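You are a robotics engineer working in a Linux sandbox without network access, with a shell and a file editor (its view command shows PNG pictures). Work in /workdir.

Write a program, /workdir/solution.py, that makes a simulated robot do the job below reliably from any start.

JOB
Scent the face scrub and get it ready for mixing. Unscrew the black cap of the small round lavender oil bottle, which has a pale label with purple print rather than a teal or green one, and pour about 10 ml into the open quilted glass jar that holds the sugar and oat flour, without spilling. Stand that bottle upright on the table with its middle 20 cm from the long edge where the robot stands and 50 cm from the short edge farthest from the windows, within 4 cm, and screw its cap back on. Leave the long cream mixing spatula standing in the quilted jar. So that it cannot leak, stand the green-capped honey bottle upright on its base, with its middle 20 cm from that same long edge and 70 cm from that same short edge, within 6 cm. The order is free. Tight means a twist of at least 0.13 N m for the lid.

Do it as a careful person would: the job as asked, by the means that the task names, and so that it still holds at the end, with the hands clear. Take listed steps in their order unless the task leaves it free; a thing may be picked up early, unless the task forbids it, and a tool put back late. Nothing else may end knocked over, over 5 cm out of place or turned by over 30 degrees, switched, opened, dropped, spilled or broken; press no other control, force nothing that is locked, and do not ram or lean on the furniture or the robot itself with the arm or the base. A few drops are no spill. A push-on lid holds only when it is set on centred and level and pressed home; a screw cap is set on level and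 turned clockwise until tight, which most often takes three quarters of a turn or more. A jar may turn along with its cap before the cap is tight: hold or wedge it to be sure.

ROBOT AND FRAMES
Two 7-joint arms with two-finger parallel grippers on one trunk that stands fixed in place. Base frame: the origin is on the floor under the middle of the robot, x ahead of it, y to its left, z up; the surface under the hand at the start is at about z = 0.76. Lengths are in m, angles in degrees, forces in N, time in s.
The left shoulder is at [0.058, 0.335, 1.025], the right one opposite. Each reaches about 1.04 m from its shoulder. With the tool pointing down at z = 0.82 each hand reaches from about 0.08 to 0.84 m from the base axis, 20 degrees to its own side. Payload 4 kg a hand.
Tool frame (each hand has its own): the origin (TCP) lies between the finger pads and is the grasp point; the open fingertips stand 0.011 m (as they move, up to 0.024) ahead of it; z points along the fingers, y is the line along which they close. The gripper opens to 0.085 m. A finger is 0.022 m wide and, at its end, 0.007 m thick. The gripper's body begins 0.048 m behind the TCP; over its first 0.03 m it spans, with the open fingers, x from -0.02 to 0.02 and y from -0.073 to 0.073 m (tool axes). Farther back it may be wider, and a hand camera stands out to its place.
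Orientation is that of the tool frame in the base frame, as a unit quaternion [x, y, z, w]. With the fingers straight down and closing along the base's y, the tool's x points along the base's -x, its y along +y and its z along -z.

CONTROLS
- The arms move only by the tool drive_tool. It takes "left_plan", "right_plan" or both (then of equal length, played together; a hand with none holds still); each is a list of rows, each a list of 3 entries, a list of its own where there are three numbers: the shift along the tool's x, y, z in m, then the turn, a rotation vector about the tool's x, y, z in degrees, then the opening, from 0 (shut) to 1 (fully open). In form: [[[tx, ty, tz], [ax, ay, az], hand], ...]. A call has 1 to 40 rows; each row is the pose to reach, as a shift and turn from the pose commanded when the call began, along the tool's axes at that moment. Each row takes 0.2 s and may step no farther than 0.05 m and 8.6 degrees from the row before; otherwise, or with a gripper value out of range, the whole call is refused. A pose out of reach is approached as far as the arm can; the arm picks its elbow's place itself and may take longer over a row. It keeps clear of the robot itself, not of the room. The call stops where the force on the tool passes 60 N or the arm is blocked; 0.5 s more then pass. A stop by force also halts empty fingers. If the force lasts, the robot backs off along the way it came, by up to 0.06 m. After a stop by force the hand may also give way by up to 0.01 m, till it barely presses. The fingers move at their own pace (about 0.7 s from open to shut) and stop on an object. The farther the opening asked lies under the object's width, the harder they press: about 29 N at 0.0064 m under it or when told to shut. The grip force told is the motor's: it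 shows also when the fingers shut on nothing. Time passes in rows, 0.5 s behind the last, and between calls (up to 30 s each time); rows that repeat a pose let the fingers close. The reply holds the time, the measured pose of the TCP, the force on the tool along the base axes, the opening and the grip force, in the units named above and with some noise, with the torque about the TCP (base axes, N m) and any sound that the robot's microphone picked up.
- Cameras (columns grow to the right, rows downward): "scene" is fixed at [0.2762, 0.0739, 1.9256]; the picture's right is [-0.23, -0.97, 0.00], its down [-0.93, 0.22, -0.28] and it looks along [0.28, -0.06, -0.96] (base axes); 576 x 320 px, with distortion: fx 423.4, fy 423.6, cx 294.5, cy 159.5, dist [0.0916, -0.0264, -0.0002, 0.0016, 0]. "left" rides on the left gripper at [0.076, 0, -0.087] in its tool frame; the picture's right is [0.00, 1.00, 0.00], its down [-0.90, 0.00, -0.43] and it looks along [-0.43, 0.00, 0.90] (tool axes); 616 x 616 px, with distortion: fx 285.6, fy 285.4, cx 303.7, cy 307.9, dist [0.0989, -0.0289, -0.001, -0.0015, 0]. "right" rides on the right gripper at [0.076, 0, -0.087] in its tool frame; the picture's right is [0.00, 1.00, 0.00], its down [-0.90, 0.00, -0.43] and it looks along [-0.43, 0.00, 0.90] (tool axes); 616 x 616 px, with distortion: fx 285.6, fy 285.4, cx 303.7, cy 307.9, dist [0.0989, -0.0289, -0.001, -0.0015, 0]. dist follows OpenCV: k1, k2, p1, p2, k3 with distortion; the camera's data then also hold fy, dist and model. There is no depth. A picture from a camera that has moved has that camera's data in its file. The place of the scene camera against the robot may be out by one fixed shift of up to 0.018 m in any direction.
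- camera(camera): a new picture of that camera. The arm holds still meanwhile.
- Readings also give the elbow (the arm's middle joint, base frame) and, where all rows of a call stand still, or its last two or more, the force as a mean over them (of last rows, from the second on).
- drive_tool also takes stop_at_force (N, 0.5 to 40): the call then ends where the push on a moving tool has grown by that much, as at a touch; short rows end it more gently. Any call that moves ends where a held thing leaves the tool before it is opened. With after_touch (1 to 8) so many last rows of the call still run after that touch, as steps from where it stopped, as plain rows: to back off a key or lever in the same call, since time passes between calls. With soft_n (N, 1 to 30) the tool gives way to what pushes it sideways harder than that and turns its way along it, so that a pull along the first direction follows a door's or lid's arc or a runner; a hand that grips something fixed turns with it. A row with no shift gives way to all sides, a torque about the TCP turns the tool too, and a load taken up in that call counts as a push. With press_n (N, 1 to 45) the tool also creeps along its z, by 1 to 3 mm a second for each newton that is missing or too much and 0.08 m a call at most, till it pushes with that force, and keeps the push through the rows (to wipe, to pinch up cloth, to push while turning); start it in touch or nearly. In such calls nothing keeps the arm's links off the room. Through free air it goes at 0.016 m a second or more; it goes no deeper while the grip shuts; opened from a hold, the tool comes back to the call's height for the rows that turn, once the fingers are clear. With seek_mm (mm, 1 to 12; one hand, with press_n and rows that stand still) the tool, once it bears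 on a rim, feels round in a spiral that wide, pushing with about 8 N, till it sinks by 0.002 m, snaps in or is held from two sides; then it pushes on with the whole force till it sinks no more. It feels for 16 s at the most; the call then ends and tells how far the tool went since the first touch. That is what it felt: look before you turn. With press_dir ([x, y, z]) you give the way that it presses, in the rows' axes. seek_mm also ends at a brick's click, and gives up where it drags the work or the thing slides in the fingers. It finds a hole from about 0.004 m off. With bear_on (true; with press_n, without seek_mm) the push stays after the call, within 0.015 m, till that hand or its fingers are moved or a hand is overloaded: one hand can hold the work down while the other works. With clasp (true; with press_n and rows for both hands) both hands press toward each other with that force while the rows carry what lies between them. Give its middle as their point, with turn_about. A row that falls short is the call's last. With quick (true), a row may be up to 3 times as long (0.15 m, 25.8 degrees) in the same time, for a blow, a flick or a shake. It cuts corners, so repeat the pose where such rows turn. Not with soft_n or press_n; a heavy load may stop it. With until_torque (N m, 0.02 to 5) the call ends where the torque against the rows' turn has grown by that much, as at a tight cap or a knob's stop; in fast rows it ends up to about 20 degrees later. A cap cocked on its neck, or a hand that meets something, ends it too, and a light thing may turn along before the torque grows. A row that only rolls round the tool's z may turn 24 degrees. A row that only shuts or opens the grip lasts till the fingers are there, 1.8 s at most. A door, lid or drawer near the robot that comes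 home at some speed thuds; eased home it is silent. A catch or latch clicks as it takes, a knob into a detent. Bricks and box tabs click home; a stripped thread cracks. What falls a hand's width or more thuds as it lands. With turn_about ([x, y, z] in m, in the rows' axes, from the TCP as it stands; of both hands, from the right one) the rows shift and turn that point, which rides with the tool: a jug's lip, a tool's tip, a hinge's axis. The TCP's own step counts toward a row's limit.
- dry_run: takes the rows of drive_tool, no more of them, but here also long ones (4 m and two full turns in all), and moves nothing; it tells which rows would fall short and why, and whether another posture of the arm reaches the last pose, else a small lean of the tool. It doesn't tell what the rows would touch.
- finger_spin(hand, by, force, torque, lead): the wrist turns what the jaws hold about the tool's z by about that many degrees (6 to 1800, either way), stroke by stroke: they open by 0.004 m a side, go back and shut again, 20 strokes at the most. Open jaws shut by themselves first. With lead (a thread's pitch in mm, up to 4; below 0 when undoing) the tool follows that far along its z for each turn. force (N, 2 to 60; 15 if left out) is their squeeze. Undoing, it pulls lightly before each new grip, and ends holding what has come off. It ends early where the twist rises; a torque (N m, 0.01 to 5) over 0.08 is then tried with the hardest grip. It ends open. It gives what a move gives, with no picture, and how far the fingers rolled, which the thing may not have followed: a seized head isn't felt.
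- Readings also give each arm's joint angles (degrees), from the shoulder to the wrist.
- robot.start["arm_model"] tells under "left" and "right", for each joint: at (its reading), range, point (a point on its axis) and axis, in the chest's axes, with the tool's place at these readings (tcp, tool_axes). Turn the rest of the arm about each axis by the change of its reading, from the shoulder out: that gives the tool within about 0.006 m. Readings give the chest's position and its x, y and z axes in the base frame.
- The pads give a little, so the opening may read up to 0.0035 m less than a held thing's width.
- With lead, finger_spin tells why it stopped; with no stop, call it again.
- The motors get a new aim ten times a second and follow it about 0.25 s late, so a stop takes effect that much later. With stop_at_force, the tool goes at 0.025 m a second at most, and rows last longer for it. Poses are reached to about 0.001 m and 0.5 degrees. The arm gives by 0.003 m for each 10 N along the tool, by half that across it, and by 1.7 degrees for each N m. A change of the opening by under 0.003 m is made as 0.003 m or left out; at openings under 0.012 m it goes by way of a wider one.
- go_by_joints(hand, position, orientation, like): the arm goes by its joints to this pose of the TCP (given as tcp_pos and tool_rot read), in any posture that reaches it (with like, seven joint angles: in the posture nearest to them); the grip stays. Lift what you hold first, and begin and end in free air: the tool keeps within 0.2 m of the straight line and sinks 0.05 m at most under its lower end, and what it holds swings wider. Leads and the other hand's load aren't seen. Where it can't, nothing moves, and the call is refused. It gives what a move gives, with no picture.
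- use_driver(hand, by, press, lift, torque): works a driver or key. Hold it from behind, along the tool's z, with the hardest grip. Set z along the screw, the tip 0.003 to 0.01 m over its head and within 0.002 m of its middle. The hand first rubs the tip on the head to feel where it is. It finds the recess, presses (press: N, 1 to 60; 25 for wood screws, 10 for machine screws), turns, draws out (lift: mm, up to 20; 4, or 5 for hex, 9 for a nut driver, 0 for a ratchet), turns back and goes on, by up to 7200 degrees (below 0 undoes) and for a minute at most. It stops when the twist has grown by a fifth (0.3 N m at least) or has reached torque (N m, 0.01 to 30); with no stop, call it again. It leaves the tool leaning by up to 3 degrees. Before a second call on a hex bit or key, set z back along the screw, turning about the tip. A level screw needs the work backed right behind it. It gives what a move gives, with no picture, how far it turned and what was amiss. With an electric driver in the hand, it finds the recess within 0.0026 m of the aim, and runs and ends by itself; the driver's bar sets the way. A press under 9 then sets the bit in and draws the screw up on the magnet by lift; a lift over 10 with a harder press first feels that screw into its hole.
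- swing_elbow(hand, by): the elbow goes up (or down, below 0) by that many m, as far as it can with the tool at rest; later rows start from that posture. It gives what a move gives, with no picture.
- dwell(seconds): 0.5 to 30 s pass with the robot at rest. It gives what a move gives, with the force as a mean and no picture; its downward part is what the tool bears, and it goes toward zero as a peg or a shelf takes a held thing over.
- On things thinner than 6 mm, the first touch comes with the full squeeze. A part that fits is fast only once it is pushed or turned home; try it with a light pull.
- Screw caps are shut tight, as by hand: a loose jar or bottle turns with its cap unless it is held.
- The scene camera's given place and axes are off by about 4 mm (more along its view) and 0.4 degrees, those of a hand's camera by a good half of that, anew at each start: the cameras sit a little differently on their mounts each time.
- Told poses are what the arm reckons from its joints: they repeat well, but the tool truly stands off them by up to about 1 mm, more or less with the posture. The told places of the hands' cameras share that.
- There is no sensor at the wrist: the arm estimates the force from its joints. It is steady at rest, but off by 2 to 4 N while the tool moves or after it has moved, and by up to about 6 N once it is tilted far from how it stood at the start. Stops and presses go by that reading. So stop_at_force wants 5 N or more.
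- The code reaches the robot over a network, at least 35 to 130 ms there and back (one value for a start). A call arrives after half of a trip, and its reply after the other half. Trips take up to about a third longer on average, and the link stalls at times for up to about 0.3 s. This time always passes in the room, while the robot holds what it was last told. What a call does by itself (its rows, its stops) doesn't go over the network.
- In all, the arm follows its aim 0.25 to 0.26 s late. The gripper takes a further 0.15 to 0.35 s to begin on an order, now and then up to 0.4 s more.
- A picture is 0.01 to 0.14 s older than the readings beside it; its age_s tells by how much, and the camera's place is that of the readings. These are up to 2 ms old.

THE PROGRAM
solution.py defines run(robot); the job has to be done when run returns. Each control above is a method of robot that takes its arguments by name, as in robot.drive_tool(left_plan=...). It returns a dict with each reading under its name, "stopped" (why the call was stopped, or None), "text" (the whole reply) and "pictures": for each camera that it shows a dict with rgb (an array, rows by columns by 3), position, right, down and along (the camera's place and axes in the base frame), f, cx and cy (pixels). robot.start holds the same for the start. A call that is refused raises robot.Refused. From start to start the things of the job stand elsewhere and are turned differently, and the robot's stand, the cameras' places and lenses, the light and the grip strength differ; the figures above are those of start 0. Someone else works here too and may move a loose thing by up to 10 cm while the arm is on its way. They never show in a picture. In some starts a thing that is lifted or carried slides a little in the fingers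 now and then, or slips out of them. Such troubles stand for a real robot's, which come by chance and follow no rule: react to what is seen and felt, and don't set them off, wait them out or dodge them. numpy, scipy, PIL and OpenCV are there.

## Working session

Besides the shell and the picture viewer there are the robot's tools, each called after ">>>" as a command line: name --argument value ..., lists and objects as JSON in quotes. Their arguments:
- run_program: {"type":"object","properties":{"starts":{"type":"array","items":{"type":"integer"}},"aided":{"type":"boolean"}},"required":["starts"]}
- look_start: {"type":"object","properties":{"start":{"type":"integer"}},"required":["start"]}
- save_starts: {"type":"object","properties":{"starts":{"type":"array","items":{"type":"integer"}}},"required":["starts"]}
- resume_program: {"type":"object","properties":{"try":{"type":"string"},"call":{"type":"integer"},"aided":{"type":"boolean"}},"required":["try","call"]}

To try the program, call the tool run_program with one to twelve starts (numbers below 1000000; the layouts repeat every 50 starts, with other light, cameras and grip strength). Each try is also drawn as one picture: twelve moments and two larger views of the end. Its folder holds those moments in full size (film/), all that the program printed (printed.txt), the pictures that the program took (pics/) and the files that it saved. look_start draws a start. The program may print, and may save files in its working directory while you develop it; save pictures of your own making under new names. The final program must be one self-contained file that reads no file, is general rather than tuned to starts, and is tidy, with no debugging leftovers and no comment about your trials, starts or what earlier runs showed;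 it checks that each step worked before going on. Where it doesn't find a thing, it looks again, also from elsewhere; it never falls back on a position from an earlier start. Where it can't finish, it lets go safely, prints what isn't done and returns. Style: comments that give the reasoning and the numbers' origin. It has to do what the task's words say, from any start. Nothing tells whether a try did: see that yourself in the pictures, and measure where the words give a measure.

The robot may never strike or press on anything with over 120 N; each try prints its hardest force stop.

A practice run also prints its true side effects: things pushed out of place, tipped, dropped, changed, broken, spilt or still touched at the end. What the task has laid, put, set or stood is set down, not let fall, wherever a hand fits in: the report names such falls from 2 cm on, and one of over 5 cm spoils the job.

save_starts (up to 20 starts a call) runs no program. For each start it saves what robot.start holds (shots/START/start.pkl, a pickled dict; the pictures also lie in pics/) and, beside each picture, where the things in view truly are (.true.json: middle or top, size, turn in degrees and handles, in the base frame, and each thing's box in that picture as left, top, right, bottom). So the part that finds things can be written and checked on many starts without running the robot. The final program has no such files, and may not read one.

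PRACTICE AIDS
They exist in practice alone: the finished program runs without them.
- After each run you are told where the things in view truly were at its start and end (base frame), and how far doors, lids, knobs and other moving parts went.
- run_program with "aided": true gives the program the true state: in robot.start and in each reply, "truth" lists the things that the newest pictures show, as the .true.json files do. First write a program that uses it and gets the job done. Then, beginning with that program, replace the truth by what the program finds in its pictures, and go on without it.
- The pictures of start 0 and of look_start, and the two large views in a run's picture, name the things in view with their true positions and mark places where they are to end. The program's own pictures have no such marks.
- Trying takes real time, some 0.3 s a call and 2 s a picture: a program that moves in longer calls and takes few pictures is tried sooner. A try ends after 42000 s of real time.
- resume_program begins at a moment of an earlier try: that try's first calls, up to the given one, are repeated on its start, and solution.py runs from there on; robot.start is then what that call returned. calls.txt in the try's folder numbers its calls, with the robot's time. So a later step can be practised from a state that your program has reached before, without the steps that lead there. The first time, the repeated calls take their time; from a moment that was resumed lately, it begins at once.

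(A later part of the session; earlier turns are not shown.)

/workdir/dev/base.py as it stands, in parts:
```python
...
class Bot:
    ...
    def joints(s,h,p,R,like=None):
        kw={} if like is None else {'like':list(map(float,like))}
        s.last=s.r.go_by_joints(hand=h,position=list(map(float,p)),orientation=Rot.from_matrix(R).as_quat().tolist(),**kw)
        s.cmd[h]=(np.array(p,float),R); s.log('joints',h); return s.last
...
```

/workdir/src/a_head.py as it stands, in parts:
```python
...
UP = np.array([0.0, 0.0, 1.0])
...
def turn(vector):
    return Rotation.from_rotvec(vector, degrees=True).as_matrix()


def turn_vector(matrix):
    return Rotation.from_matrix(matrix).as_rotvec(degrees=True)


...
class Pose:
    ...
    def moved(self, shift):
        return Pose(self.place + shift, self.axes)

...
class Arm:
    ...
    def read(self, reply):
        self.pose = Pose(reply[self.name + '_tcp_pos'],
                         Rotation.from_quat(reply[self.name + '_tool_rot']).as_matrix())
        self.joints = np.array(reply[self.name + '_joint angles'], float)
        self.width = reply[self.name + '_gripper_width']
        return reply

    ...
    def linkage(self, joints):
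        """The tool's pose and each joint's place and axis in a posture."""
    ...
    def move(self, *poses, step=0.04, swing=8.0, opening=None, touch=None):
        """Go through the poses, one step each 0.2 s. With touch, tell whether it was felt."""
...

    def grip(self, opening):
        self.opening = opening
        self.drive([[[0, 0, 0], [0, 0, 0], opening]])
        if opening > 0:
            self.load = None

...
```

```bash
cd /workdir; cat src/d_job.py; cat dev/fake.py
```

```text
# ----------------------------------------------------------------------------- the job

GRIP_HEIGHT, GRIP_DEPTH = 0.016, 0.005      # the holder's TCP: over the base, short of the axis
CAP_GRIP = 0.086                            # TCP over the base: the tips just pass the cap's foot
OIL_BALLS = np.r_[rod([0.012, 0, 0], [0.045, 0, 0], OIL_RADIUS + 0.001),
                  rod([0.06, 0, 0], [0.072, 0, 0], 0.011)]
SPATULA_BALLS = rod([-SPATULA_HALF, 0, 0], [SPATULA_HALF, 0, 0], 0.004)
HONEY_BALLS = np.r_[rod([-0.065, -0.011, 0], [0.015, -0.011, 0], HONEY_THICK / 2),
                    rod([-0.065, 0.011, 0], [0.015, 0.011, 0], HONEY_THICK / 2),
                    rod([0.045, 0, 0], [0.085, 0, 0], 0.02)]

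# Places from which the hands' cameras cover the table: (side, TCP, azimuth, dip).
OUTLOOKS = ((-1, (0.42, -0.30, 1.10), 0, 70), (-1, (0.52, -0.14, 1.08), 0, 42),
            (1, (0.40, 0.45, 1.10), 0, 95), (1, (0.46, 0.30, 1.06), 0, 48))
MORE_OUTLOOKS = ((-1, (0.60, -0.10, 1.04), 10, 60), (1, (0.45, 0.15, 1.08), -10, 75),
                 (-1, (0.55, -0.40, 1.04), 0, 55), (1, (0.55, 0.40, 1.04), -10, 65),
                 (-1, (0.40, -0.10, 1.08), 0, 90), (1, (0.38, 0.55, 1.18), 0, 100))


def with_load(width, grasp, balls):
    """The shape of a hand that holds a thing; grasp is the tool's pose in the thing's frame."""
    return np.r_[hand_balls(width), carried(grasp.inverse(), balls)]


def azimuth_of_pose(pose):
    """The azimuth that aim() takes for these axes."""
    return azimuth_of(pose.axes[:, 1]) + 90


class Job(Workspace):
    def __init__(self, robot):
        super().__init__(robot)
        self.known = {}

    # ------------------------------------------------------------------------ looking

    def look(self, arm):
        return View(self.robot.camera(camera=arm.name)['pictures'][arm.name], arm)

    def note(self, name, pose):
        """Keep where a thing is, and the posts that the arms have to go around."""
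        self.known[name] = pose
        if name == 'jar':
            self.posts[name] = [(*pose.place[:2], JAR_RADIUS, TABLE + JAR_HEIGHT)]
        elif name in ('honey', 'oil'):
            balls = carried(pose, HONEY_BALLS if name == 'honey' else OIL_BALLS)
            self.posts[name] = [(x, y, radius, z + radius) for x, y, z, radius in balls]

    def outlook(self, side, place, azimuth, dip):
        arm = self.left if side > 0 else self.right
        self.go(arm, Pose(place, aim(azimuth, dip)))
        return self.look(arm)

    def survey(self):
        views = [self.outlook(*outlook) for outlook in OUTLOOKS]
        for outlook in MORE_OUTLOOKS + (None,):
            for name, find in FINDERS.items():
                pose = None if name in self.known else find(views)
                if pose is not None:
                    self.note(name, pose)
            if len(self.known) == len(FINDERS) or outlook is None:
                break
            views.append(self.outlook(*outlook))
            self.park(self.left if outlook[0] > 0 else self.right)
        self.posts['bottles'] = find_other_bottles(views, self.known.get('oil'))

    def search(self, name):
        """Look for a thing from one outlook after the other, the nearest to its last place first."""
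        last = self.known.pop(name, None)
        arms = [arm for arm in (self.left, self.right) if arm.load is None]
        outlooks = [outlook for outlook in OUTLOOKS + MORE_OUTLOOKS
                    if outlook[0] in [arm.side for arm in arms]]
        if last is not None:
            outlooks.sort(key=lambda outlook: apart(last.place - heading(0) * 0.22, outlook[1]))
        views = []
        for arm in arms:
            self.park(arm)
        for outlook in outlooks:
            views.append(self.outlook(*outlook))
            self.park(self.left if outlook[0] > 0 else self.right)
            pose = FINDERS[name](views[-2:]) if len(views) > 1 else None
            if pose is not None:
                self.note(name, pose)
                return pose
        raise Trouble(f'the {name} was seen from none of {len(views)} places')

    def place_of(self, name):
        return self.known[name] if name in self.known else self.search(name)

    def goal(self, distances):
        """The point on the table at these distances from its near and its left edge."""
        return self.place_of('corner').carry([distances[0], -distances[1], 0.0])

    # ------------------------------------------------------------- taking and putting down

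    def hover_over(self, name, make_plans):
        """Bring a hand over a thing and look again, until the thing is where the plan expects it."""
        for _ in range(6):
            pose = self.place_of(name)
            plan = self.choose(make_plans(pose))
            if plan is None:
                raise Trouble(f'no hand can take the {name} at {pose.place.round(2)}')
            self.travel(plan.arm, plan.way, plan.opening)
            seen = FINDERS[name]([self.look(plan.arm)], pose)
            if seen is None:
                self.search(name)
                continue
            self.note(name, seen)
            distance, angle = seen.gap_to(pose)
            same = self.choose((fresh for fresh in make_plans(seen) if fresh.key == plan.key), near=True)
            if distance < 0.008 and angle < 6 and same is not None and len(same.way) == 1:
                plan.arm.move(same.way[0][0])
                return same
        raise Trouble(f'the {name} was somewhere else at each look')

    def take(self, name, plan, least, most):
        """Go down from the hover and grip. The opening tells whether the thing is in the fingers."""
        arm, hover = plan.arm, plan.legs[0].poses[0]
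        if name == 'spatula':
            # It is so thin that the tips must all but touch the table: feel for the table, then
            # rise by the 0.001 m that the tips advance as they shut and 0.001 m more.
            arm.move(plan.grasp.raised(0.008), step=0.01, touch=8)
            felt = arm.move(plan.grasp.raised(-0.006), step=0.0015, touch=6)
            blocked = not felt or arm.pose.place[2] > plan.grasp.place[2] + 0.004
            arm.move(arm.pose.raised(0.002))
        else:
            blocked = arm.move(plan.grasp, step=0.01, touch=8)
        self.look(arm)
        if not blocked:
            arm.grip(0)
        if blocked or not arm.holds(least, most):
            width = arm.width
            arm.grip(plan.opening)
            arm.move(hover, step=0.015)
            raise Trouble(f'the hand met something on its way down to the {name}' if blocked
                          else f'the fingers shut to {width:.3f} m, which is not the {name}')
        arm.load = plan.load
        plan.limits = (least, most)
        self.posts.pop(name, None)

    def carry(self, name, plan, poses, **pace):
        """Carry a thing through the poses, feeling after each that it is still there."""
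        arm = plan.arm
        for pose in poses:
            arm.move(pose, **pace)
            self.look(arm)
            if not arm.holds(*plan.limits):
                arm.grip(plan.opening)
                self.known[name] = pose * plan.hold.inverse()
                self.search(name)
                raise Trouble(f'the {name} slipped out of the fingers')

    @staticmethod
    def set_down(plan):
        """Lower what is held until it bears, however far it has slid, then let go and leave."""
        arm = plan.arm
        if not arm.move(plan.down.raised(-0.02), step=0.002, touch=6):
            print('No support was felt; the hand is lower than the thing needs, so it lets go.')
        arm.grip(plan.opening)
        sunk = arm.pose.place - plan.down.place
        arm.move(*[pose.moved(sunk) for pose in plan.leave], step=0.015)

    # ------------------------------------------------------------------------- the oil

    def oil_plans(self, arm, bottle, targets):
        """Take the bottle by its cap and carry it upright to one of the target poses.

        The hand leans back toward its shoulder as far as its reach asks. It leans about the
        line between the pads, so that they still lie flat on the cap.
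        """
        for lean, skew, target in itertools.product((0, 7, 14, 21, 28), (0, 20, -20, 40, -40), targets):
            start = Pose(bottle.place, aim(arm.bearing(bottle.place) + skew, 0))
            hold = Pose([CAP_GRIP - 0.014, 0, 0], pitch(90 - lean)).backed(0.014)
            grasp, end, shape = start * hold, target * hold, with_load(0.024, hold, OIL_BALLS)
            path = [self.cruising(grasp, shape), self.cruising(end, shape), end]
            legs = [Leg([grasp.backed(0.065), grasp], hand_balls(0.047), ('oil',), margin=0.003),
                    Leg(path[:1], shape, ('oil',), margin=0.003), Leg(path[1:], shape, ('oil',))]
            yield SimpleNamespace(arm=arm, key=(lean, skew), opening=0.55, hold=hold, grasp=grasp,
                                  load=carried(hold.inverse(), OIL_BALLS), path=path, legs=legs)

    def stand_oil(self, plan, place):
        """Stand the bottle that hangs by its cap at that place."""
        arm = plan.arm
        plan.down = Pose(place, aim(azimuth_of_pose(arm.pose), 0)) * plan.hold
        plan.leave = [plan.down.backed(0.065)]
        way = self.way_to(arm, [Leg([plan.down.raised(0.02), plan.down], arm.shape())])
        if way is None:
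            raise Trouble('there is no clear way to the place for the oil bottle')
        self.carry('oil', plan, [pose for pose, _ in way], step=0.025)
        self.set_down(plan)
        self.note('oil', Pose(place, aim(0, 0)))

    def move_oil(self, place):
        """Stand the capped bottle at that place."""
        arm = self.left if self.place_of('oil').place[1] > -0.05 else self.right
        target = Pose(place + UP * 0.02, aim(arm.bearing(place), 0))
        plan = self.hover_over('oil', lambda bottle: self.oil_plans(arm, bottle, [target]))
        self.take('oil', plan, 0.02, 0.027)
        self.carry('oil', plan, plan.path[:2], step=0.025)
        self.stand_oil(plan, place)

    def meeting(self, holder):
        """The upright bottle's pose where the hands meet, high enough for the holder's wrist.

        The holder points across the robot's front, since its arm could not fold enough for a
        level hand that points straight ahead so near the body.
        """
        for height in (0.125, 0.15, 0.175):
            bottle = Pose(over((0.52, -holder.side * 0.08), height), aim(-holder.side * 70, 0))
            tool = bottle * Pose([GRIP_HEIGHT, 0, -GRIP_DEPTH], np.eye(3))
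            posts = [post for name in ('jar', 'honey') for post in self.posts.get(name, [])]
            if all(room_to_posts(carried(pose, hand_balls(0.07)), posts) > 0.02
                   for pose in (tool, tool.backed(0.12))):
                break
        return bottle, tool

    def open_oil(self, holder):
        """Pass the bottle to the holder and unscrew the cap, which stays in the other hand."""
        capper = self.other(holder)
        bottle, tool = self.meeting(holder)
        standoff = tool.backed(0.10)
        wait = standoff.moved([0, holder.side * 0.2, 0.08])
        self.park(capper)
        plan = self.choose([SimpleNamespace(
            arm=holder, legs=[Leg([wait, standoff, tool], hand_balls(0.07), ('arm', 'oil'))])])
        if plan is None:
            raise Trouble('the holding hand has no way to the meeting place')
        self.travel(holder, plan.way, 0.82)
        # The two pairs of pads stand crosswise, so each centres the bottle for the other.
        crosswise = Pose(bottle.place, aim(holder.side * 20, 0))
        plan = self.hover_over('oil', lambda pose: self.oil_plans(capper, pose, [crosswise]))
        self.take('oil', plan, 0.02, 0.027)
        self.carry('oil', plan, plan.path, step=0.025)
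        capper.settle(plan.path[-1])
        holder.move(standoff)
        self.look(holder)
        holder.move(tool, step=0.02)
        holder.settle(tool)
        holder.grip(0)
        if not holder.holds(0.028, 0.034):
            holder.grip(0.82)
            holder.move(standoff)
            raise Trouble('the holding hand did not get the bottle')
        holder.load = carried(tool.inverse() * bottle, OIL_BALLS)
        upright = crosswise * Pose([CAP_GRIP, 0, 0], pitch(90))
        capper.grip(0.55)
        capper.move(upright.raised(0.04))
        self.look(holder)
        self.look(capper)
        capper.move(upright, step=0.015)
        capper.grip(0)
        self.look(holder)
        # The thread's pitch is 0.003 m, and the cap comes off after three quarters of a turn.
        reply = capper.read(self.robot.finger_spin(hand=capper.name, by=-720, force=30, lead=-3))
        if 'come off' not in reply['text']:
            raise Trouble('the cap did not come off')
        capper.load = rod([0, 0, 0.012], [0, 0, 0.014], CAP_RADIUS)
        off = capper.pose
        capper.move(off.raised(0.04), step=0.015)
        self.look(holder)
        self.look(capper)
        capper.move(Pose(off.place + UP * 0.06, upright.axes))
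        capper.move(capper.pose.moved([0, capper.side * 0.28, 0.03]))
        return SimpleNamespace(holder=holder, capper=capper, bottle=bottle, plan=plan,
                               upright=Pose([*off.place[:2], upright.place[2]], upright.axes),
                               held=tool.inverse() * bottle)

    def inspect_oil(self, pair):
        """Measure how the open bottle sits in the holder and how much oil it holds.

        The hand dips, so that its camera sees the bottle against the bare table.
        """
        holder, views = pair.holder, []
        for azimuth, dip in ((85, 30), (75, 20)):
            pose = Pose(pair.bottle.place + [-0.03, holder.side * 0.08, 0.03], aim(-holder.side * azimuth, dip))
            holder.move(pose, swing=6)
            self.robot.dwell(seconds=1.0)
            views.append(self.look(holder))
        pair.held = fit_held_bottle(views, pair.held)
        holder.load = carried(pair.held, OIL_BALLS)
        return oil_volume(views, pair.held)

    def pour_plans(self, pair, jar, tilt):
        """The holder points at the jar and rolls about its own axis, which costs no reach."""
        holder = pair.holder
        shape = np.r_[hand_balls(0.031), carried(pair.held, OIL_BALLS)]
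        for skew, dip, side in itertools.product((0, 20, -20, 40, -40), (12, 20), (-1, 1)):
            azimuth = holder.bearing(jar.place) + skew
            poses = {angle: pouring_pose(jar.place, azimuth, dip, side * holder.side, angle, pair.held)
                     for angle in np.r_[np.arange(44.0, tilt - 0.5, 2.0), tilt]}
            hover = poses[44.0].raised(0.035)
            stage = self.cruising(Pose(hover.backed(0.08).place, aim(azimuth, dip)), shape)
            legs = [Leg([stage, hover], shape), Leg(list(poses.values()), shape, ('jar',))]
            yield SimpleNamespace(arm=holder, key=(skew, dip, side), legs=legs, stage=stage,
                                  hover=hover, poses=poses)
< truncated lines 298-309 >
...oses[0], step=0.015)
        self.look(holder)
        # 2 degrees a row: brisk enough that the oil leaves the lip instead of running down the neck.
        holder.move(*poses)
        self.robot.dwell(seconds=2.5)
        self.look(holder)
        holder.move(*poses[-3::-2], plan.hover, plan.stage)
        self.look(holder)

    def return_holder(self, pair):
        holder = pair.holder
        self.go(holder, Pose(pair.bottle.place + [-0.03, holder.side * 0.08, 0.05], aim(-holder.side * 75, 20)))

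    def close_oil(self, pair):
        holder, capper = pair.holder, pair.capper
        tool = pair.bottle * pair.held.inverse()
        holder.move(tool, swing=6)
        holder.settle(tool)
        on_rim = pair.upright.raised(MOUTH - CAP_FOOT)
        capper.move(on_rim.raised(0.04))
        self.look(holder)
        self.look(capper)
        capper.move(on_rim.raised(0.005), step=0.015)
        self.look(holder)
        reply = capper.drive([[[0, 0, 0], [0, 0, 0], 0]] * 3, press_n=8, seek_mm=6)
        print('seek', capper.pose.place - pair.upright.place, reply['stopped'])
        self.look(holder)
        reply = capper.read(self.robot.finger_spin(hand=capper.name, by=720, force=30, lead=3, torque=0.3))
        print('spin', reply['fingers rolled'], reply['text'][-60:])
        self.look(holder)
        plan = pair.plan
        plan.hold = Pose([CAP_GRIP, 0, 0], pitch(90))
        capper.move(Pose(capper.pose.place, pair.upright.axes), opening=0.55)
        capper.grip(0)
        capper.load = carried(plan.hold.inverse(), OIL_BALLS)
        holder.grip(0.82)
        holder.move(holder.pose.backed(0.10))
        self.look(holder)
        holder.move(holder.pose.moved([0, holder.side * 0.12, 0.06]))
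        self.stand_oil(plan, self.goal(OIL_GOAL))
        self.look(capper)

    def do_oil(self):
        jar = self.place_of('jar')
        holder = self.right
        pair = self.open_oil(holder)
        before = self.inspect_oil(pair)
        self.pour(pair, tilt_to_keep(before - DOSE))
        self.return_holder(pair)
        after = self.inspect_oil(pair)
        self.close_oil(pair)

    # --------------------------------------------------------------------- the spatula

    @staticmethod
    def spatula_hold(along, extra, roll=0.0, yaw=0.0):
        """The tool's pose on the spatula: the lowest corner of the shut tips is level with its underside."""
        axes = turn([0, 0, yaw]) @ pitch(extra) @ turn([roll, 0, 0])
        tip = axes[:, 2] * fingertip(0.013)
        corner = 0.011 * abs(axes[2, 0]) + 0.0135 * abs(axes[2, 1])
        return Pose([along, 0, SPATULA_THICK / 2 - corner] - tip, axes)

    def spatula_plans(self, spatula):
        """Pinch the handle, pitch the hand up so that the blade hangs, and lower it into the jar.

        The hand dips past the vertical at the grasp by as much as it dips under the horizontal
        at the jar. If no hand can do that, the spatula is first laid down in easier reach.
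        """
        jar = self.place_of('jar')
        arms = sorted((self.right, self.left), key=lambda arm: apart(arm.shoulder, spatula.place))
        for roll, arm, extra, skew in itertools.product((0, 6, -6, 12, -12), arms, (15, 8, 25),
                                                        (0, 20, -20, 40, -40, 60)):
            hold = self.spatula_hold(0.045, extra, roll)
            grasp, shape = spatula * hold, with_load(0.013, hold, SPATULA_BALLS)
            hold = self.spatula_hold(0.045, extra)      # lifted, it lies flat on the pads
            azimuth = arm.bearing(jar.place) + skew
            down = Pose(over(jar.place, SPATULA_HALF + 0.008), aim(azimuth, 0)) * hold
            top = down.raised(JAR_HEIGHT + 0.012)
            swing_at = over(arm.shoulder + heading(arm.bearing(jar.place)) * 0.5, 0.24)
            swing_out = over(arm.shoulder + heading(arm.bearing(jar.place)) * 0.62, 0.27)
            lifted = self.cruising(grasp, shape)
            path = [lifted, *by_quarters(lifted, Pose(swing_at, aim(arm.bearing(jar.place), 90 + extra))),
                    Pose(swing_out, aim(arm.bearing(jar.place), extra)), top]
            leave = [down.backed(0.06), down.backed(0.09).raised(0.05)]
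            legs = [Leg([grasp.backed(0.075), grasp], hand_balls(0.034), margin=0.004),
                    Leg(path[:1], shape, margin=0.004), Leg(path[1:], shape, margin=0.008),
                    Leg([down], hand_balls(0.013)), Leg(leave, hand_balls(0.034), margin=0.008)]
            yield SimpleNamespace(arm=arm, key=(arm.name, roll, extra, skew), opening=0.4, hold=hold,
                                  grasp=grasp, load=carried(hold.inverse(), SPATULA_BALLS), path=path,
                                  down=down, leave=leave, legs=legs, final=True)
        for roll, arm, extra, yaw, along in itertools.product(
                (0, 7, -7, 14, -14), arms, (0, -15, -30, -42), (0, 180), (0.0, 0.045, -0.035)):
            hold = self.spatula_hold(along, extra, roll, yaw)
            grasp, shape = spatula * hold, with_load(0.013, hold, SPATULA_BALLS)
            for place in ((0.16, 0.85), (0.16, 1.05)):
                target = Pose(self.goal(place) + UP * SPATULA_THICK / 2, aim(azimuth_of_pose(spatula), 90))
                down = target * hold
                path = [self.cruising(grasp, shape), self.cruising(down, shape), down.raised(0.015)]
                legs = [Leg([grasp.backed(0.075), grasp], hand_balls(0.034), margin=0.004),
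                        Leg(path[:1], shape, margin=0.004), Leg(path[1:] + [down], shape, margin=0.04)]
                yield SimpleNamespace(arm=arm, key=(arm.name, roll, extra, yaw, along, place), opening=0.4,
                                      hold=hold, grasp=grasp, load=carried(hold.inverse(), SPATULA_BALLS),
                                      path=path, down=down, leave=[down.backed(0.075)], legs=legs,
                                      final=False, target=target)

    def do_spatula(self):
        for _ in range(2):
            for arm in (self.left, self.right):
                self.park(arm)
            plan = self.hover_over('spatula', self.spatula_plans)
            self.take('spatula', plan, 0.006, 0.02)
            self.carry('spatula', plan, plan.path, step=0.03, swing=7)
            self.set_down(plan)
            self.look(plan.arm)
            if plan.final:
                self.posts['spatula'] = [(*self.known['jar'].place[:2], 0.06, TABLE + 0.19)]
                return
            self.note('spatula', plan.target)

    # ----------------------------------------------------------------------- the honey

    def honey_plans(self, honey, stand=True):
        """Grip the lying bottle across its width, bring it low over the table and pitch it up.

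        To end above the table, the hand must dip past the vertical at the grasp, which needs
        more reach than a far bottle allows. That one is first laid down at the goal.
        """
        goal = self.goal(HONEY_GOAL)
        for final, margin in itertools.product((True, False) if stand else (False,), (0.012, 0.003)):
            extras = (20, 12, 30) if final else (0, -8, -15, -22, -30, 15)
            grips = ((0.0, 0), (0.015, 0)) + (() if final else ((0.015, 12), (0.015, -12)))
            for (along, roll), extra, skew, arm in itertools.product(
                    grips, extras, (55, 40, 70, -55, -40, -70, 25, 85), (self.right, self.left)):
                hold = Pose([along, 0, -0.005], turn([roll, 0, 0]) @ pitch(extra))
                grasp, shape = honey * hold, with_load(0.074, hold, HONEY_BALLS)
                azimuth = arm.bearing(goal) - arm.side * skew
                lying = Pose(over(goal, HONEY_THICK / 2), aim(azimuth, 90))
                # While it is pitched up, its lower edge stays 0.02 m over the table.
                rising = [Pose(over(goal, 0.02 - HONEY_BASE * np.cos(np.radians(dip))
                                    + HONEY_THICK / 2 * np.sin(np.radians(dip))), aim(azimuth, dip)) * hold
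                          for dip in (60, 30, 0)]
                down = rising[-1].raised(-0.02) if final else lying * hold
                leave = [down.backed(0.06), down.backed(0.07).raised(0.04)]
                lifted = grasp.raised(0.03)
                for aside in (0.0, 0.04, -0.04):
                    path = [lifted, lifted.moved(honey.axes[:, 1] * aside), (lying * hold).raised(0.03)]
                    path += rising if final else []
                    legs = [Leg([grasp.backed(0.085), grasp], hand_balls(FULL_OPENING), ('honey',), margin=margin),
                            Leg(path + [down], shape, ('honey',), margin=margin),
                            Leg(leave, hand_balls(FULL_OPENING), ('honey',))]
                    if not final:
                        again = lying * Pose([0, 0, -0.005], pitch(20))
                        legs.append(Leg([again.backed(0.085), again], hand_balls(FULL_OPENING), ('honey',)))
                    yield SimpleNamespace(arm=arm, key=(arm.name, along, roll, extra, skew, aside), opening=1.0,
                                          hold=hold, grasp=grasp, load=carried(hold.inverse(), HONEY_BALLS),
                                          path=path, down=down, leave=leave, legs=legs, final=final,
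                                          target=down * hold.inverse())

    def shift_honey(self, stand):
        for arm in (self.left, self.right):
            self.park(arm)
        plan = self.hover_over('honey', lambda honey: self.honey_plans(honey, stand))
        self.take('honey', plan, 0.06, 0.08)
        self.carry('honey', plan, plan.path, step=0.025, swing=6)
        self.set_down(plan)
        self.note('honey', plan.target)
        self.look(plan.arm)
        return plan.final

    def do_honey(self):
        if not self.shift_honey(True):
            self.shift_honey(True)


def pouring_pose(jar, azimuth, dip, side, tilt, held):
    """The holder's pose for that tilt of the bottle, with the lip as low over the jar as it goes."""
    roll = np.degrees(np.arccos(np.cos(np.radians(tilt)) / np.cos(np.radians(dip))))
    axes = aim(azimuth, dip, side * roll)
    axis = axes[:, 0]
    lip = axis * MOUTH + unit(axis * axis[2] - UP) * LIP_RADIUS
    # The stream flies on a little, so the lip stays 0.003 m short of the jar's middle.
    bottle = Pose(over(jar, JAR_HEIGHT) - unit(axis * [1, 1, 0]) * 0.003 - lip, axes)
    tool = bottle * held.inverse()
    balls = np.r_[carried(tool, hand_balls(0.031)), carried(bottle, OIL_BALLS)]
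    rim = np.array([over(jar + heading(angle) * (JAR_RADIUS - 0.003), JAR_HEIGHT)
                    for angle in range(0, 360, 10)])
    reach = (balls[:, 3:] + 0.007) ** 2 - cdist(balls[:, :2], rim[:, :2]) ** 2
    rise = np.where(reach > 0, np.sqrt(np.abs(reach)) + rim[:, 2] - balls[:, 2:3], 0.0)
    return tool.raised(max(rise.max(), 0.008))


def run(robot):
    job = Job(robot)
    job.survey()
    job.do_oil()
    if apart(job.known['jar'].place, job.known['honey'].place) < 0.18:
        job.shift_honey(False)
    job.do_spatula()
    job.do_honey()
    for arm in (job.left, job.right):
        job.park(arm)
    for outlook in OUTLOOKS:
        job.outlook(*outlook)
"""kinematic stand-in for the robot: checks plans offline with true places"""
import pickle,json,sys,time,io,contextlib
import numpy as np
def load(parts):
    g={}; exec(compile(''.join(open('/workdir/src/'+p).read() for p in parts),'sol','exec'),g); return g
class Fake:
    class Refused(Exception): pass
    def __init__(s,g,n,edit=None):
        s.g=g; s.start=pickle.load(open(f'/workdir/shots/{n}/start.pkl','rb')); s.A={h:g['Arm'](s,h) for h in('left','right')}
        s.q={h:s.A[h].joints for h in s.A}; s.w={h:0.085 for h in s.A}; s.t=0; s.nj=0; s.T=T={}
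        for c in('scene','left','right'):
            for t in json.load(open(f'/workdir/shots/{n}/pics/000_{c}.true.json'))['things']: T.setdefault(t['name'],t)
        if 'lavender oil bottle' not in T: T['lavender oil bottle']={'centre':list(np.array(T['honey bottle']['centre'])+[0.019,0.274,0.012])}
        if edit: edit(T)
        g['TRUTH']=T
    def reply(s,stopped=None):
        r={'stopped':stopped,'text':'come off, rose to the torque','fingers rolled':270,'clock':s.t}
        for h,a in s.A.items():
            P=a.linkage(s.q[h])[0]; r[h+'_tcp_pos']=P.place; r[h+'_tool_rot']=s.g['Rotation'].from_matrix(P.axes).as_quat(); r[h+'_joint angles']=s.q[h]; r[h+'_gripper_width']=s.w[h]
        return r
    def drive_tool(s,left_plan=None,right_plan=None,stop_at_force=None,**kw):
        h='left' if left_plan else 'right'; rows=left_plan or right_plan; a=s.A[h]; g=s.g; P=a.linkage(s.q[h])[0]; last=g['Pose']([0,0,0],np.eye(3)); assert len(rows)<=40
        f=sys._getframe(); names=[]; loc={}
        while f: names.append(f.f_code.co_name); loc.setdefault(f.f_code.co_name,f.f_locals); f=f.f_back
        if 'seek_mm' in kw: rows=[[[0,0,0.016],[0,0,0],0]]
        stop=None
        if stop_at_force==6: rows=rows[:-10] if 'set_down' in names else rows[:-3]; stop='touch'
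        for sh,rv,op in rows:
            row=g['Pose'](sh,g['turn'](rv)); d,an=last.gap_to(row); assert d<=0.05 and an<=8.6,(d,an); last=row
            for _ in range(4): s.q[h]=np.clip(a.toward(s.q[h],P*row)[0],a.limits[:,0],a.limits[:,1])
            if op>0: s.w[h]=op*0.085
            elif 'take' in names: s.w[h]={'oil':0.0236,'spatula':0.013,'honey':0.073}[loc['take']['name']]
            elif s.w[h]>0.06 and ('open_oil' in names): s.w[h]=0.031
            elif 0.04<s.w[h]<0.05: s.w[h]=0.0236
        s.t+=0.5+0.2*len(rows)
        if 'set_down' in names and stop:
            p=loc['set_down']['plan']
            if hasattr(p,'target'):
                nm='honey bottle' if p.opening==1 else 'mixing spatula'; az=g['azimuth_of_pose'](p.target)
                s.T[nm]={'centre':p.target.place,'yaw':az-90 if p.opening==1 else az-180}
            elif p.opening==0.55: s.T['lavender oil bottle']={'centre':p.down.place}
            s.keys=getattr(s,'keys',[])+[p.key]
        return s.reply(stop)
    def go_by_joints(s,hand,like,**kw): s.q[hand]=np.array(like); s.t+=8; s.nj+=1; return s.reply()
    def finger_spin(s,**kw): s.t+=30; return s.reply()
    def dwell(s,seconds): s.t+=seconds; return s.reply()
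    def camera(s,camera): return {'pictures':{camera:None}}
if __name__=='__main__':
    import traceback
    for n in map(int,sys.argv[1:]):
        g=load(['a_head.py','b_stub.py','c_move.py','d_job.py']); r=Fake(g,n); t=time.time()
        try:
            with contextlib.redirect_stdout(io.StringIO()) as o: g['run'](r)
            res='ok '+' '.join(l for l in o.getvalue().split('\n') if l and not l.startswith(('seek','spin')))
        except Exception as e: res=repr(e)+' '+'<'.join(f.name+':'+str(f.lineno) for f in traceback.extract_tb(e.__traceback__)[::-1])
        print(n,'t%.0f joints%d cpu%.1f'%(r.t,r.nj,time.time()-t),getattr(r,'keys',None),res,flush=True)
```

```bash
cd /workdir; sed -n 290,315p src/d_job.py; cat runs/017_start1/printed.txt | cut -c1-330 | tail -50; cat pk.py sheet.py; ls runs
```

```text
            azimuth = holder.bearing(jar.place) + skew
            poses = {angle: pouring_pose(jar.place, azimuth, dip, side * holder.side, angle, pair.held)
                     for angle in np.r_[np.arange(44.0, tilt - 0.5, 2.0), tilt]}
            hover = poses[44.0].raised(0.035)
            stage = self.cruising(Pose(hover.backed(0.08).place, aim(azimuth, dip)), shape)
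            legs = [Leg([stage, hover], shape), Leg(list(poses.values()), shape, ('jar',))]
            yield SimpleNamespace(arm=holder, key=(skew, dip, side), legs=legs, stage=stage,
                                  hover=hover, poses=poses)

    def pour(self, pair, tilt):
        holder = pair.holder
        plan = self.choose(self.pour_plans(pair, self.known['jar'], tilt))
        if plan is None:
            raise Trouble('the holding hand cannot reach the jar')
        self.travel(holder, plan.way)
        seen = find_jar([self.look(holder)], self.known['jar'])
        holder.move(plan.hover, swing=6)
        seen = find_jar([self.look(holder)], self.known['jar'])
        poses = list(plan.poses.values())
        holder.move(poses[0], step=0.015)
        self.look(holder)
        # 2 degrees a row: brisk enough that the oil leaves the lip instead of running down the neck.
        holder.move(*poses)
        self.robot.dwell(seconds=2.5)
        self.look(holder)
        holder.move(*poses[-3::-2], plan.hover, plan.stage)
#8 pic 004_outlook_l [('lavender', [0.785, 0.365, 0.8], -80.0, 0), ('quilted ', [0.94, 0.091, 0.811], 142.0, 0), ('mixing s', [0.58, -0.157, 0.762], 87.0, 0), ('honey bo', [0.766, 0.091, 0.788], -66.0, 90)]
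#9 t19 drive l move<travel<go<park p[0.4196, 0.4197, 1.0998] w0.0853 F[0.2, -2.2, 1.4] q[28, -9, 40, 106, 1, 61, 13] 
#10 t20 drive r move<travel<open_oil<do_oil p[0.5197, -0.1398, 1.0793] w0.0705 F[-1.6, 0.6, -1.6] q[12, 5, -29, 116, 62, 36, -85] 
#11 t27 go_by r go_by_joints<travel<open_oil<do_oil p[0.4837, -0.219, 1.0395] w0.0705 F[0.2, -0.1, -1.5] q[-31, 41, -2, 122, 100, -92, -16] 
#12 t28 drive r move<travel<open_oil<do_oil p[0.4844, -0.2185, 0.9814] w0.0705 F[-1.3, -1.4, -1.1] q[-31, 50, -2, 122, 100, -90, -8] 
#13 t32 drive l move<travel<hover_over<open_oil p[0.766, 0.3662, 0.9082] w0.0473 F[1.7, -0.9, 1.7] q[10, 54, 35, 54, -32, 66, 17] 
#14 pic 005_hover_over_l [('lavender', [0.785, 0.365, 0.8], -80.0, 0), ('quilted ', [0.94, 0.091, 0.811], 142.0, 0), ('mixing s', [0.58, -0.157, 0.762], 87.0, 0), ('honey bo', [0.766, 0.091, 0.788], -66.0, 90)]
#15 t33 drive l move<hover_over<open_oil<do_oil p[0.7661, 0.3642, 0.9093] w0.0473 F[1.4, -0.6, -0.2] q[11, 54, 37, 54, -34, 66, 17] 
#16 t36 drive l move<take<open_oil<do_oil p[0.781, 0.3648, 0.8453] w0.0473 F[1.3, -1.2, -1.7] q[11, 59, 35, 54, -35, 60, 17] 
#17 pic 006_take_l [('lavender', [0.785, 0.365, 0.8], -80.0, 0), ('quilted ', [0.94, 0.091, 0.811], 142.0, 0), ('mixing s', [0.58, -0.157, 0.762], 87.0, 0), ('honey bo', [0.766, 0.091, 0.788], -66.0, 90)]
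#18 t38 drive l grip<take<open_oil<do_oil p[0.7816, 0.3649, 0.8457] w0.0235 F[1.3, -0.3, 0.5] q[10, 59, 35, 54, -35, 61, 17] 
#19 t40 drive l move<carry<open_oil<do_oil p[0.7807, 0.3644, 0.9773] w0.0235 F[2.6, -1.7, -1.5] q[8, 54, 36, 40, -31, 78, 12] 
#20 pic 007_carry_l [('lavender', [0.785, 0.365, 0.932], -80.0, 1), ('quilted ', [0.94, 0.091, 0.811], 142.0, 0), ('mixing s', [0.58, -0.157, 0.762], 87.0, 0), ('honey bo', [0.766, 0.091, 0.788], -66.0, 90), ('lid', [0.785, 0.366, 0.966], -80.0, 1)]
#21 t44 drive l move<carry<open_oil<do_oil p[0.5174, 0.0814, 0.9792] w0.0235 F[0.2, -2.3, 1.6] q[55, 25, 38, 93, -18, 53, 7] 
#22 pic 008_carry_l [('lavender', [0.522, 0.08, 0.934], -103.0, 2), ('quilted ', [0.94, 0.091, 0.811], 142.0, 0), ('mixing s', [0.58, -0.157, 0.762], 87.0, 0), ('honey bo', [0.766, 0.091, 0.788], -66.0, 90), ('lid', [0.522, 0.081, 0.969], -103.0, 2)]
#23 t44 drive l move<carry<open_oil<do_oil p[0.5168, 0.0811, 0.9703] w0.0235 F[1.4, -1.8, 0.7] q[55, 26, 37, 94, -19, 52, 7] 
#24 pic 009_carry_l [('lavender', [0.521, 0.08, 0.925], -103.0, 2), ('quilted ', [0.94, 0.091, 0.811], 142.0, 0), ('mixing s', [0.58, -0.157, 0.762], 87.0, 0), ('honey bo', [0.766, 0.091, 0.788], -66.0, 90), ('lid', [0.521, 0.081, 0.959], -103.0, 2)]
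#25 t47 drive r move<open_oil<do_oil p[0.4841, -0.0195, 0.9012] w0.0705 F[-0.9, -0.6, -1.4] q[-7, 66, -14, 126, 70, -82, 15] 
#26 pic 010_open_oil_r [('lavender', [0.521, 0.08, 0.925], -103.0, 2), ('quilted ', [0.94, 0.091, 0.811], 142.0, 0), ('mixing s', [0.58, -0.157, 0.762], 87.0, 0), ('honey bo', [0.766, 0.091, 0.788], -66.0, 90), ('lid', [0.521, 0.081, 0.96], -103.0, 2)]
#27 t49 drive r move<open_oil<do_oil p[0.5182, 0.0763, 0.9008] w0.0705 F[-2.2, -3.3, -1.8] q[3, 66, -20, 117, 57, -76, 11] 
#28 t50 drive r move<settle<open_oil<do_oil p[0.518, 0.075, 0.9011] w0.0705 F[-1.7, -2.1, -1.8] q[3, 66, -20, 117, 57, -76, 11] 
#29 t52 drive r grip<open_oil<do_oil p[0.5186, 0.0746, 0.9011] w0.0312 F[-0.7, -3.1, -1.8] q[3, 66, -20, 117, 57, -76, 11] 
#30 t54 drive l grip<open_oil<do_oil p[0.517, 0.0816, 0.9706] w0.0473 F[-0.5, -0.6, 0.5] q[55, 25, 37, 95, -19, 51, 7] 
#31 t54 drive l move<open_oil<do_oil p[0.5206, 0.0791, 1.0109] w0.0473 F[1.6, -0.3, 1.5] q[45, 32, 29, 72, -15, 79, 3] 
#32 pic 011_open_oil_r [('lavender', [0.52, 0.081, 0.925], -103.0, 2), ('quilted ', [0.94, 0.091, 0.811], 142.0, 0), ('mixing s', [0.58, -0.157, 0.762], 87.0, 0), ('honey bo', [0.766, 0.091, 0.788], -66.0, 90), ('lid', [0.52, 0.081, 0.96], -103.0, 2)]
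#33 pic 012_open_oil_l [('lavender', [0.52, 0.081, 0.925], -103.0, 2), ('quilted ', [0.94, 0.091, 0.811], 142.0, 0), ('mixing s', [0.58, -0.157, 0.762], 87.0, 0), ('honey bo', [0.766, 0.091, 0.788], -66.0, 90), ('lid', [0.52, 0.081, 0.96], -103.0, 2)]
#34 t56 drive l move<open_oil<do_oil p[0.5198, 0.0803, 0.9704] w0.0473 F[2.2, -1.4, 1.1] q[44, 34, 27, 77, -16, 74, 4] 
#35 t58 drive l grip<open_oil<do_oil p[0.5197, 0.0804, 0.9706] w0.0232 F[1.9, -0.9, 1.1] q[44, 34, 27, 77, -16, 74, 4] 
#36 pic 013_open_oil_r [('lavender', [0.52, 0.08, 0.925], -102.0, 1), ('quilted ', [0.94, 0.091, 0.811], 142.0, 0), ('mixing s', [0.58, -0.157, 0.762], 87.0, 0), ('honey bo', [0.766, 0.091, 0.788], -66.0, 90), ('lid', [0.52, 0.081, 0.96], -102.0, 1)]
#37 t91 finge l open_oil<do_oil p[0.518, 0.08, 0.978] w0.0232 F[-0.3, -2.1, 1.4] q[60, 42, 62, 77, -37, 82, -171] fingers rolled: -371.0 | strokes: 4 | stopped: it has come off its thread and is still held
#38 t93 drive l move<open_oil<do_oil p[0.5181, 0.0804, 1.0183] w0.0232 F[1.4, -1.5, 1.8] q[59, 40, 62, 72, -35, 88, -173] 
#39 pic 014_open_oil_r [('lavender', [0.52, 0.08, 0.926], -101.0, 0), ('quilted ', [0.94, 0.091, 0.811], 142.0, 0), ('mixing s', [0.58, -0.157, 0.762], 87.0, 0), ('honey bo', [0.766, 0.091, 0.788], -66.0, 90), ('lid', [0.519, 0.08, 1.009], -90.0, 1)]
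#40 pic 015_open_oil_l [('lavender', [0.52, 0.08, 0.926], -101.0, 0), ('quilted ', [0.94, 0.091, 0.811], 142.0, 0), ('mixing s', [0.58, -0.157, 0.762], 87.0, 0), ('honey bo', [0.766, 0.091, 0.788], -66.0, 90), ('lid', [0.519, 0.08, 1.009], -90.0, 1)]
#41 t95 drive l move<open_oil<do_oil p[0.5181, 0.0808, 1.0205] w0.0232 F[0.1, -1.5, 1.6] q[62, 66, 112, 72, -72, 118, -176] left hand out of reach, approached as far as the arm can: row 4 (row 4: joint 6, 7 at its end (1 is at the shoulder); short by 0.002 m and 7.0 degrees)
Traceback (most recent call last):
  File "solution.py", line 1030, in run
    _run(DevRobot(robot))
    ~~~~^^^^^^^^^^^^^^^^^
  File "solution.py", line 976, in run
    job.do_oil()
    ~~~~~~~~~~^^
  File "solution.py", line 827, in do_oil
    pair = self.open_oil(holder)
  File "solution.py", line 737, in open_oil
    capper.move(Pose(off.place + UP * 0.06, upright.axes))
    ~~~~~~~~~~~^^^^^^^^^^^^^^^^^^^^^^^^^^^^^^^^^^^^^^^^^^^
  File "solution.py", line 303, in move
    raise Trouble(f'the {self.name} hand ended {distance:.3f} m and {angle:.0f} '
<run_path>.Trouble: the left hand ended 0.018 m and 146 degrees off its aim (no stop was told)
import sys,cv2,numpy as np,pickle
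from sheet import sheet
out,cols=sys.argv[1],int(sys.argv[2]); x0,y0,x1,y1=map(int,sys.argv[3].split(',')); z=float(sys.argv[4]); ims=[]
for f in sys.argv[5:]:
    d=pickle.load(open(f,'rb')); im=list(d['pictures'].values())[0]['rgb'] if 'pictures' in d else d['rgb']
    im=cv2.resize(np.ascontiguousarray(im[y0:y1,x0:x1]),None,fx=z,fy=z,interpolation=cv2.INTER_CUBIC); cv2.putText(im,f[5:][-40:],(4,14),0,0.45,(255,0,0),1); ims.append(im)
sheet(ims,cols,out)
import pickle,json,cv2,numpy as np,sys
def sheet(ims,cols,path):
    h=max(i.shape[0] for i in ims);w=max(i.shape[1] for i in ims)
    rows=(len(ims)+cols-1)//cols
    S=np.zeros((rows*h,cols*w,3),np.uint8)
    for k,i in enumerate(ims):
        S[k//cols*h:k//cols*h+i.shape[0],k%cols*w:k%cols*w+i.shape[1]]=i
    cv2.imwrite(path,S[...,::-1])
003_start3
004_start2
005_start2
006_start2
007_start2
008_start2
009_start2
010_start2
011_start2
012_start2
013_start2
014_start2
015_start2
016_start1
016_start3
017_start1
017_start3
```

```bash
cd /workdir/src; python - <<'E'
s=open('a_head.py').read()
s=s.replace('''    def grip(self, opening):
''','''    def roll_to(self, axes):
        """Roll about the tool's z to these axes, the way round that unwinds the wrist."""
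        sense = np.sign(self.linkage(self.joints)[2][6] @ self.pose.axes[:, 2])
        angle = min(turn_vector(self.pose.axes.T @ axes)[2] + np.array([-360, 0, 360]),
                    key=lambda angle: abs(self.joints[6] + sense * angle))
        self.move(*[self.pose * Pose([0, 0, 0], turn([0, 0, angle * share])) for share in (0.3, 0.6, 1)])

    def grip(self, opening):
''')
open('a_head.py','w').write(s)
s=open('d_job.py').read()
s=s.replace('''        capper.move(Pose(off.place + UP * 0.06, upright.axes))
        capper.move(capper.pose.moved([0, capper.side * 0.28, 0.03]))
''','''        capper.roll_to(upright.axes)
        capper.move(Pose(off.place + [0, capper.side * 0.28, 0.09], upright.axes))
''')
s=s.replace('''        capper.move(Pose(capper.pose.place, pair.upright.axes), opening=0.55)
''','''        capper.grip(0.55)
        capper.roll_to(pair.upright.axes)
        capper.move(Pose(capper.pose.place, pair.upright.axes))
''')
open('d_job.py','w').write(s)
E
cat > build.sh <<'E'
#!/bin/sh
cd /workdir/src; cat a_head.py ${1:-b_stub.py} c_move.py d_job.py z_dev.py > ../solution.py
E
chmod +x build.sh; ./build.sh; cd ..; python dev/fake.py 1 3
```

```text
1 t269 joints2 cpu1.3 [(14, 0), ('left', 0.0, 0, -8, 55, 0.0), ('right', 0, 15, 0), ('right', 0.0, 0, 20, 55, 0.0)] ok 
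3 t271 joints4 cpu2.0 [(0, 0), ('right', 0, 15, 0), ('right', 0.0, 0, -8, 55, 0.0), ('right', 0.0, 0, 20, 55, 0.0)] ok 
```

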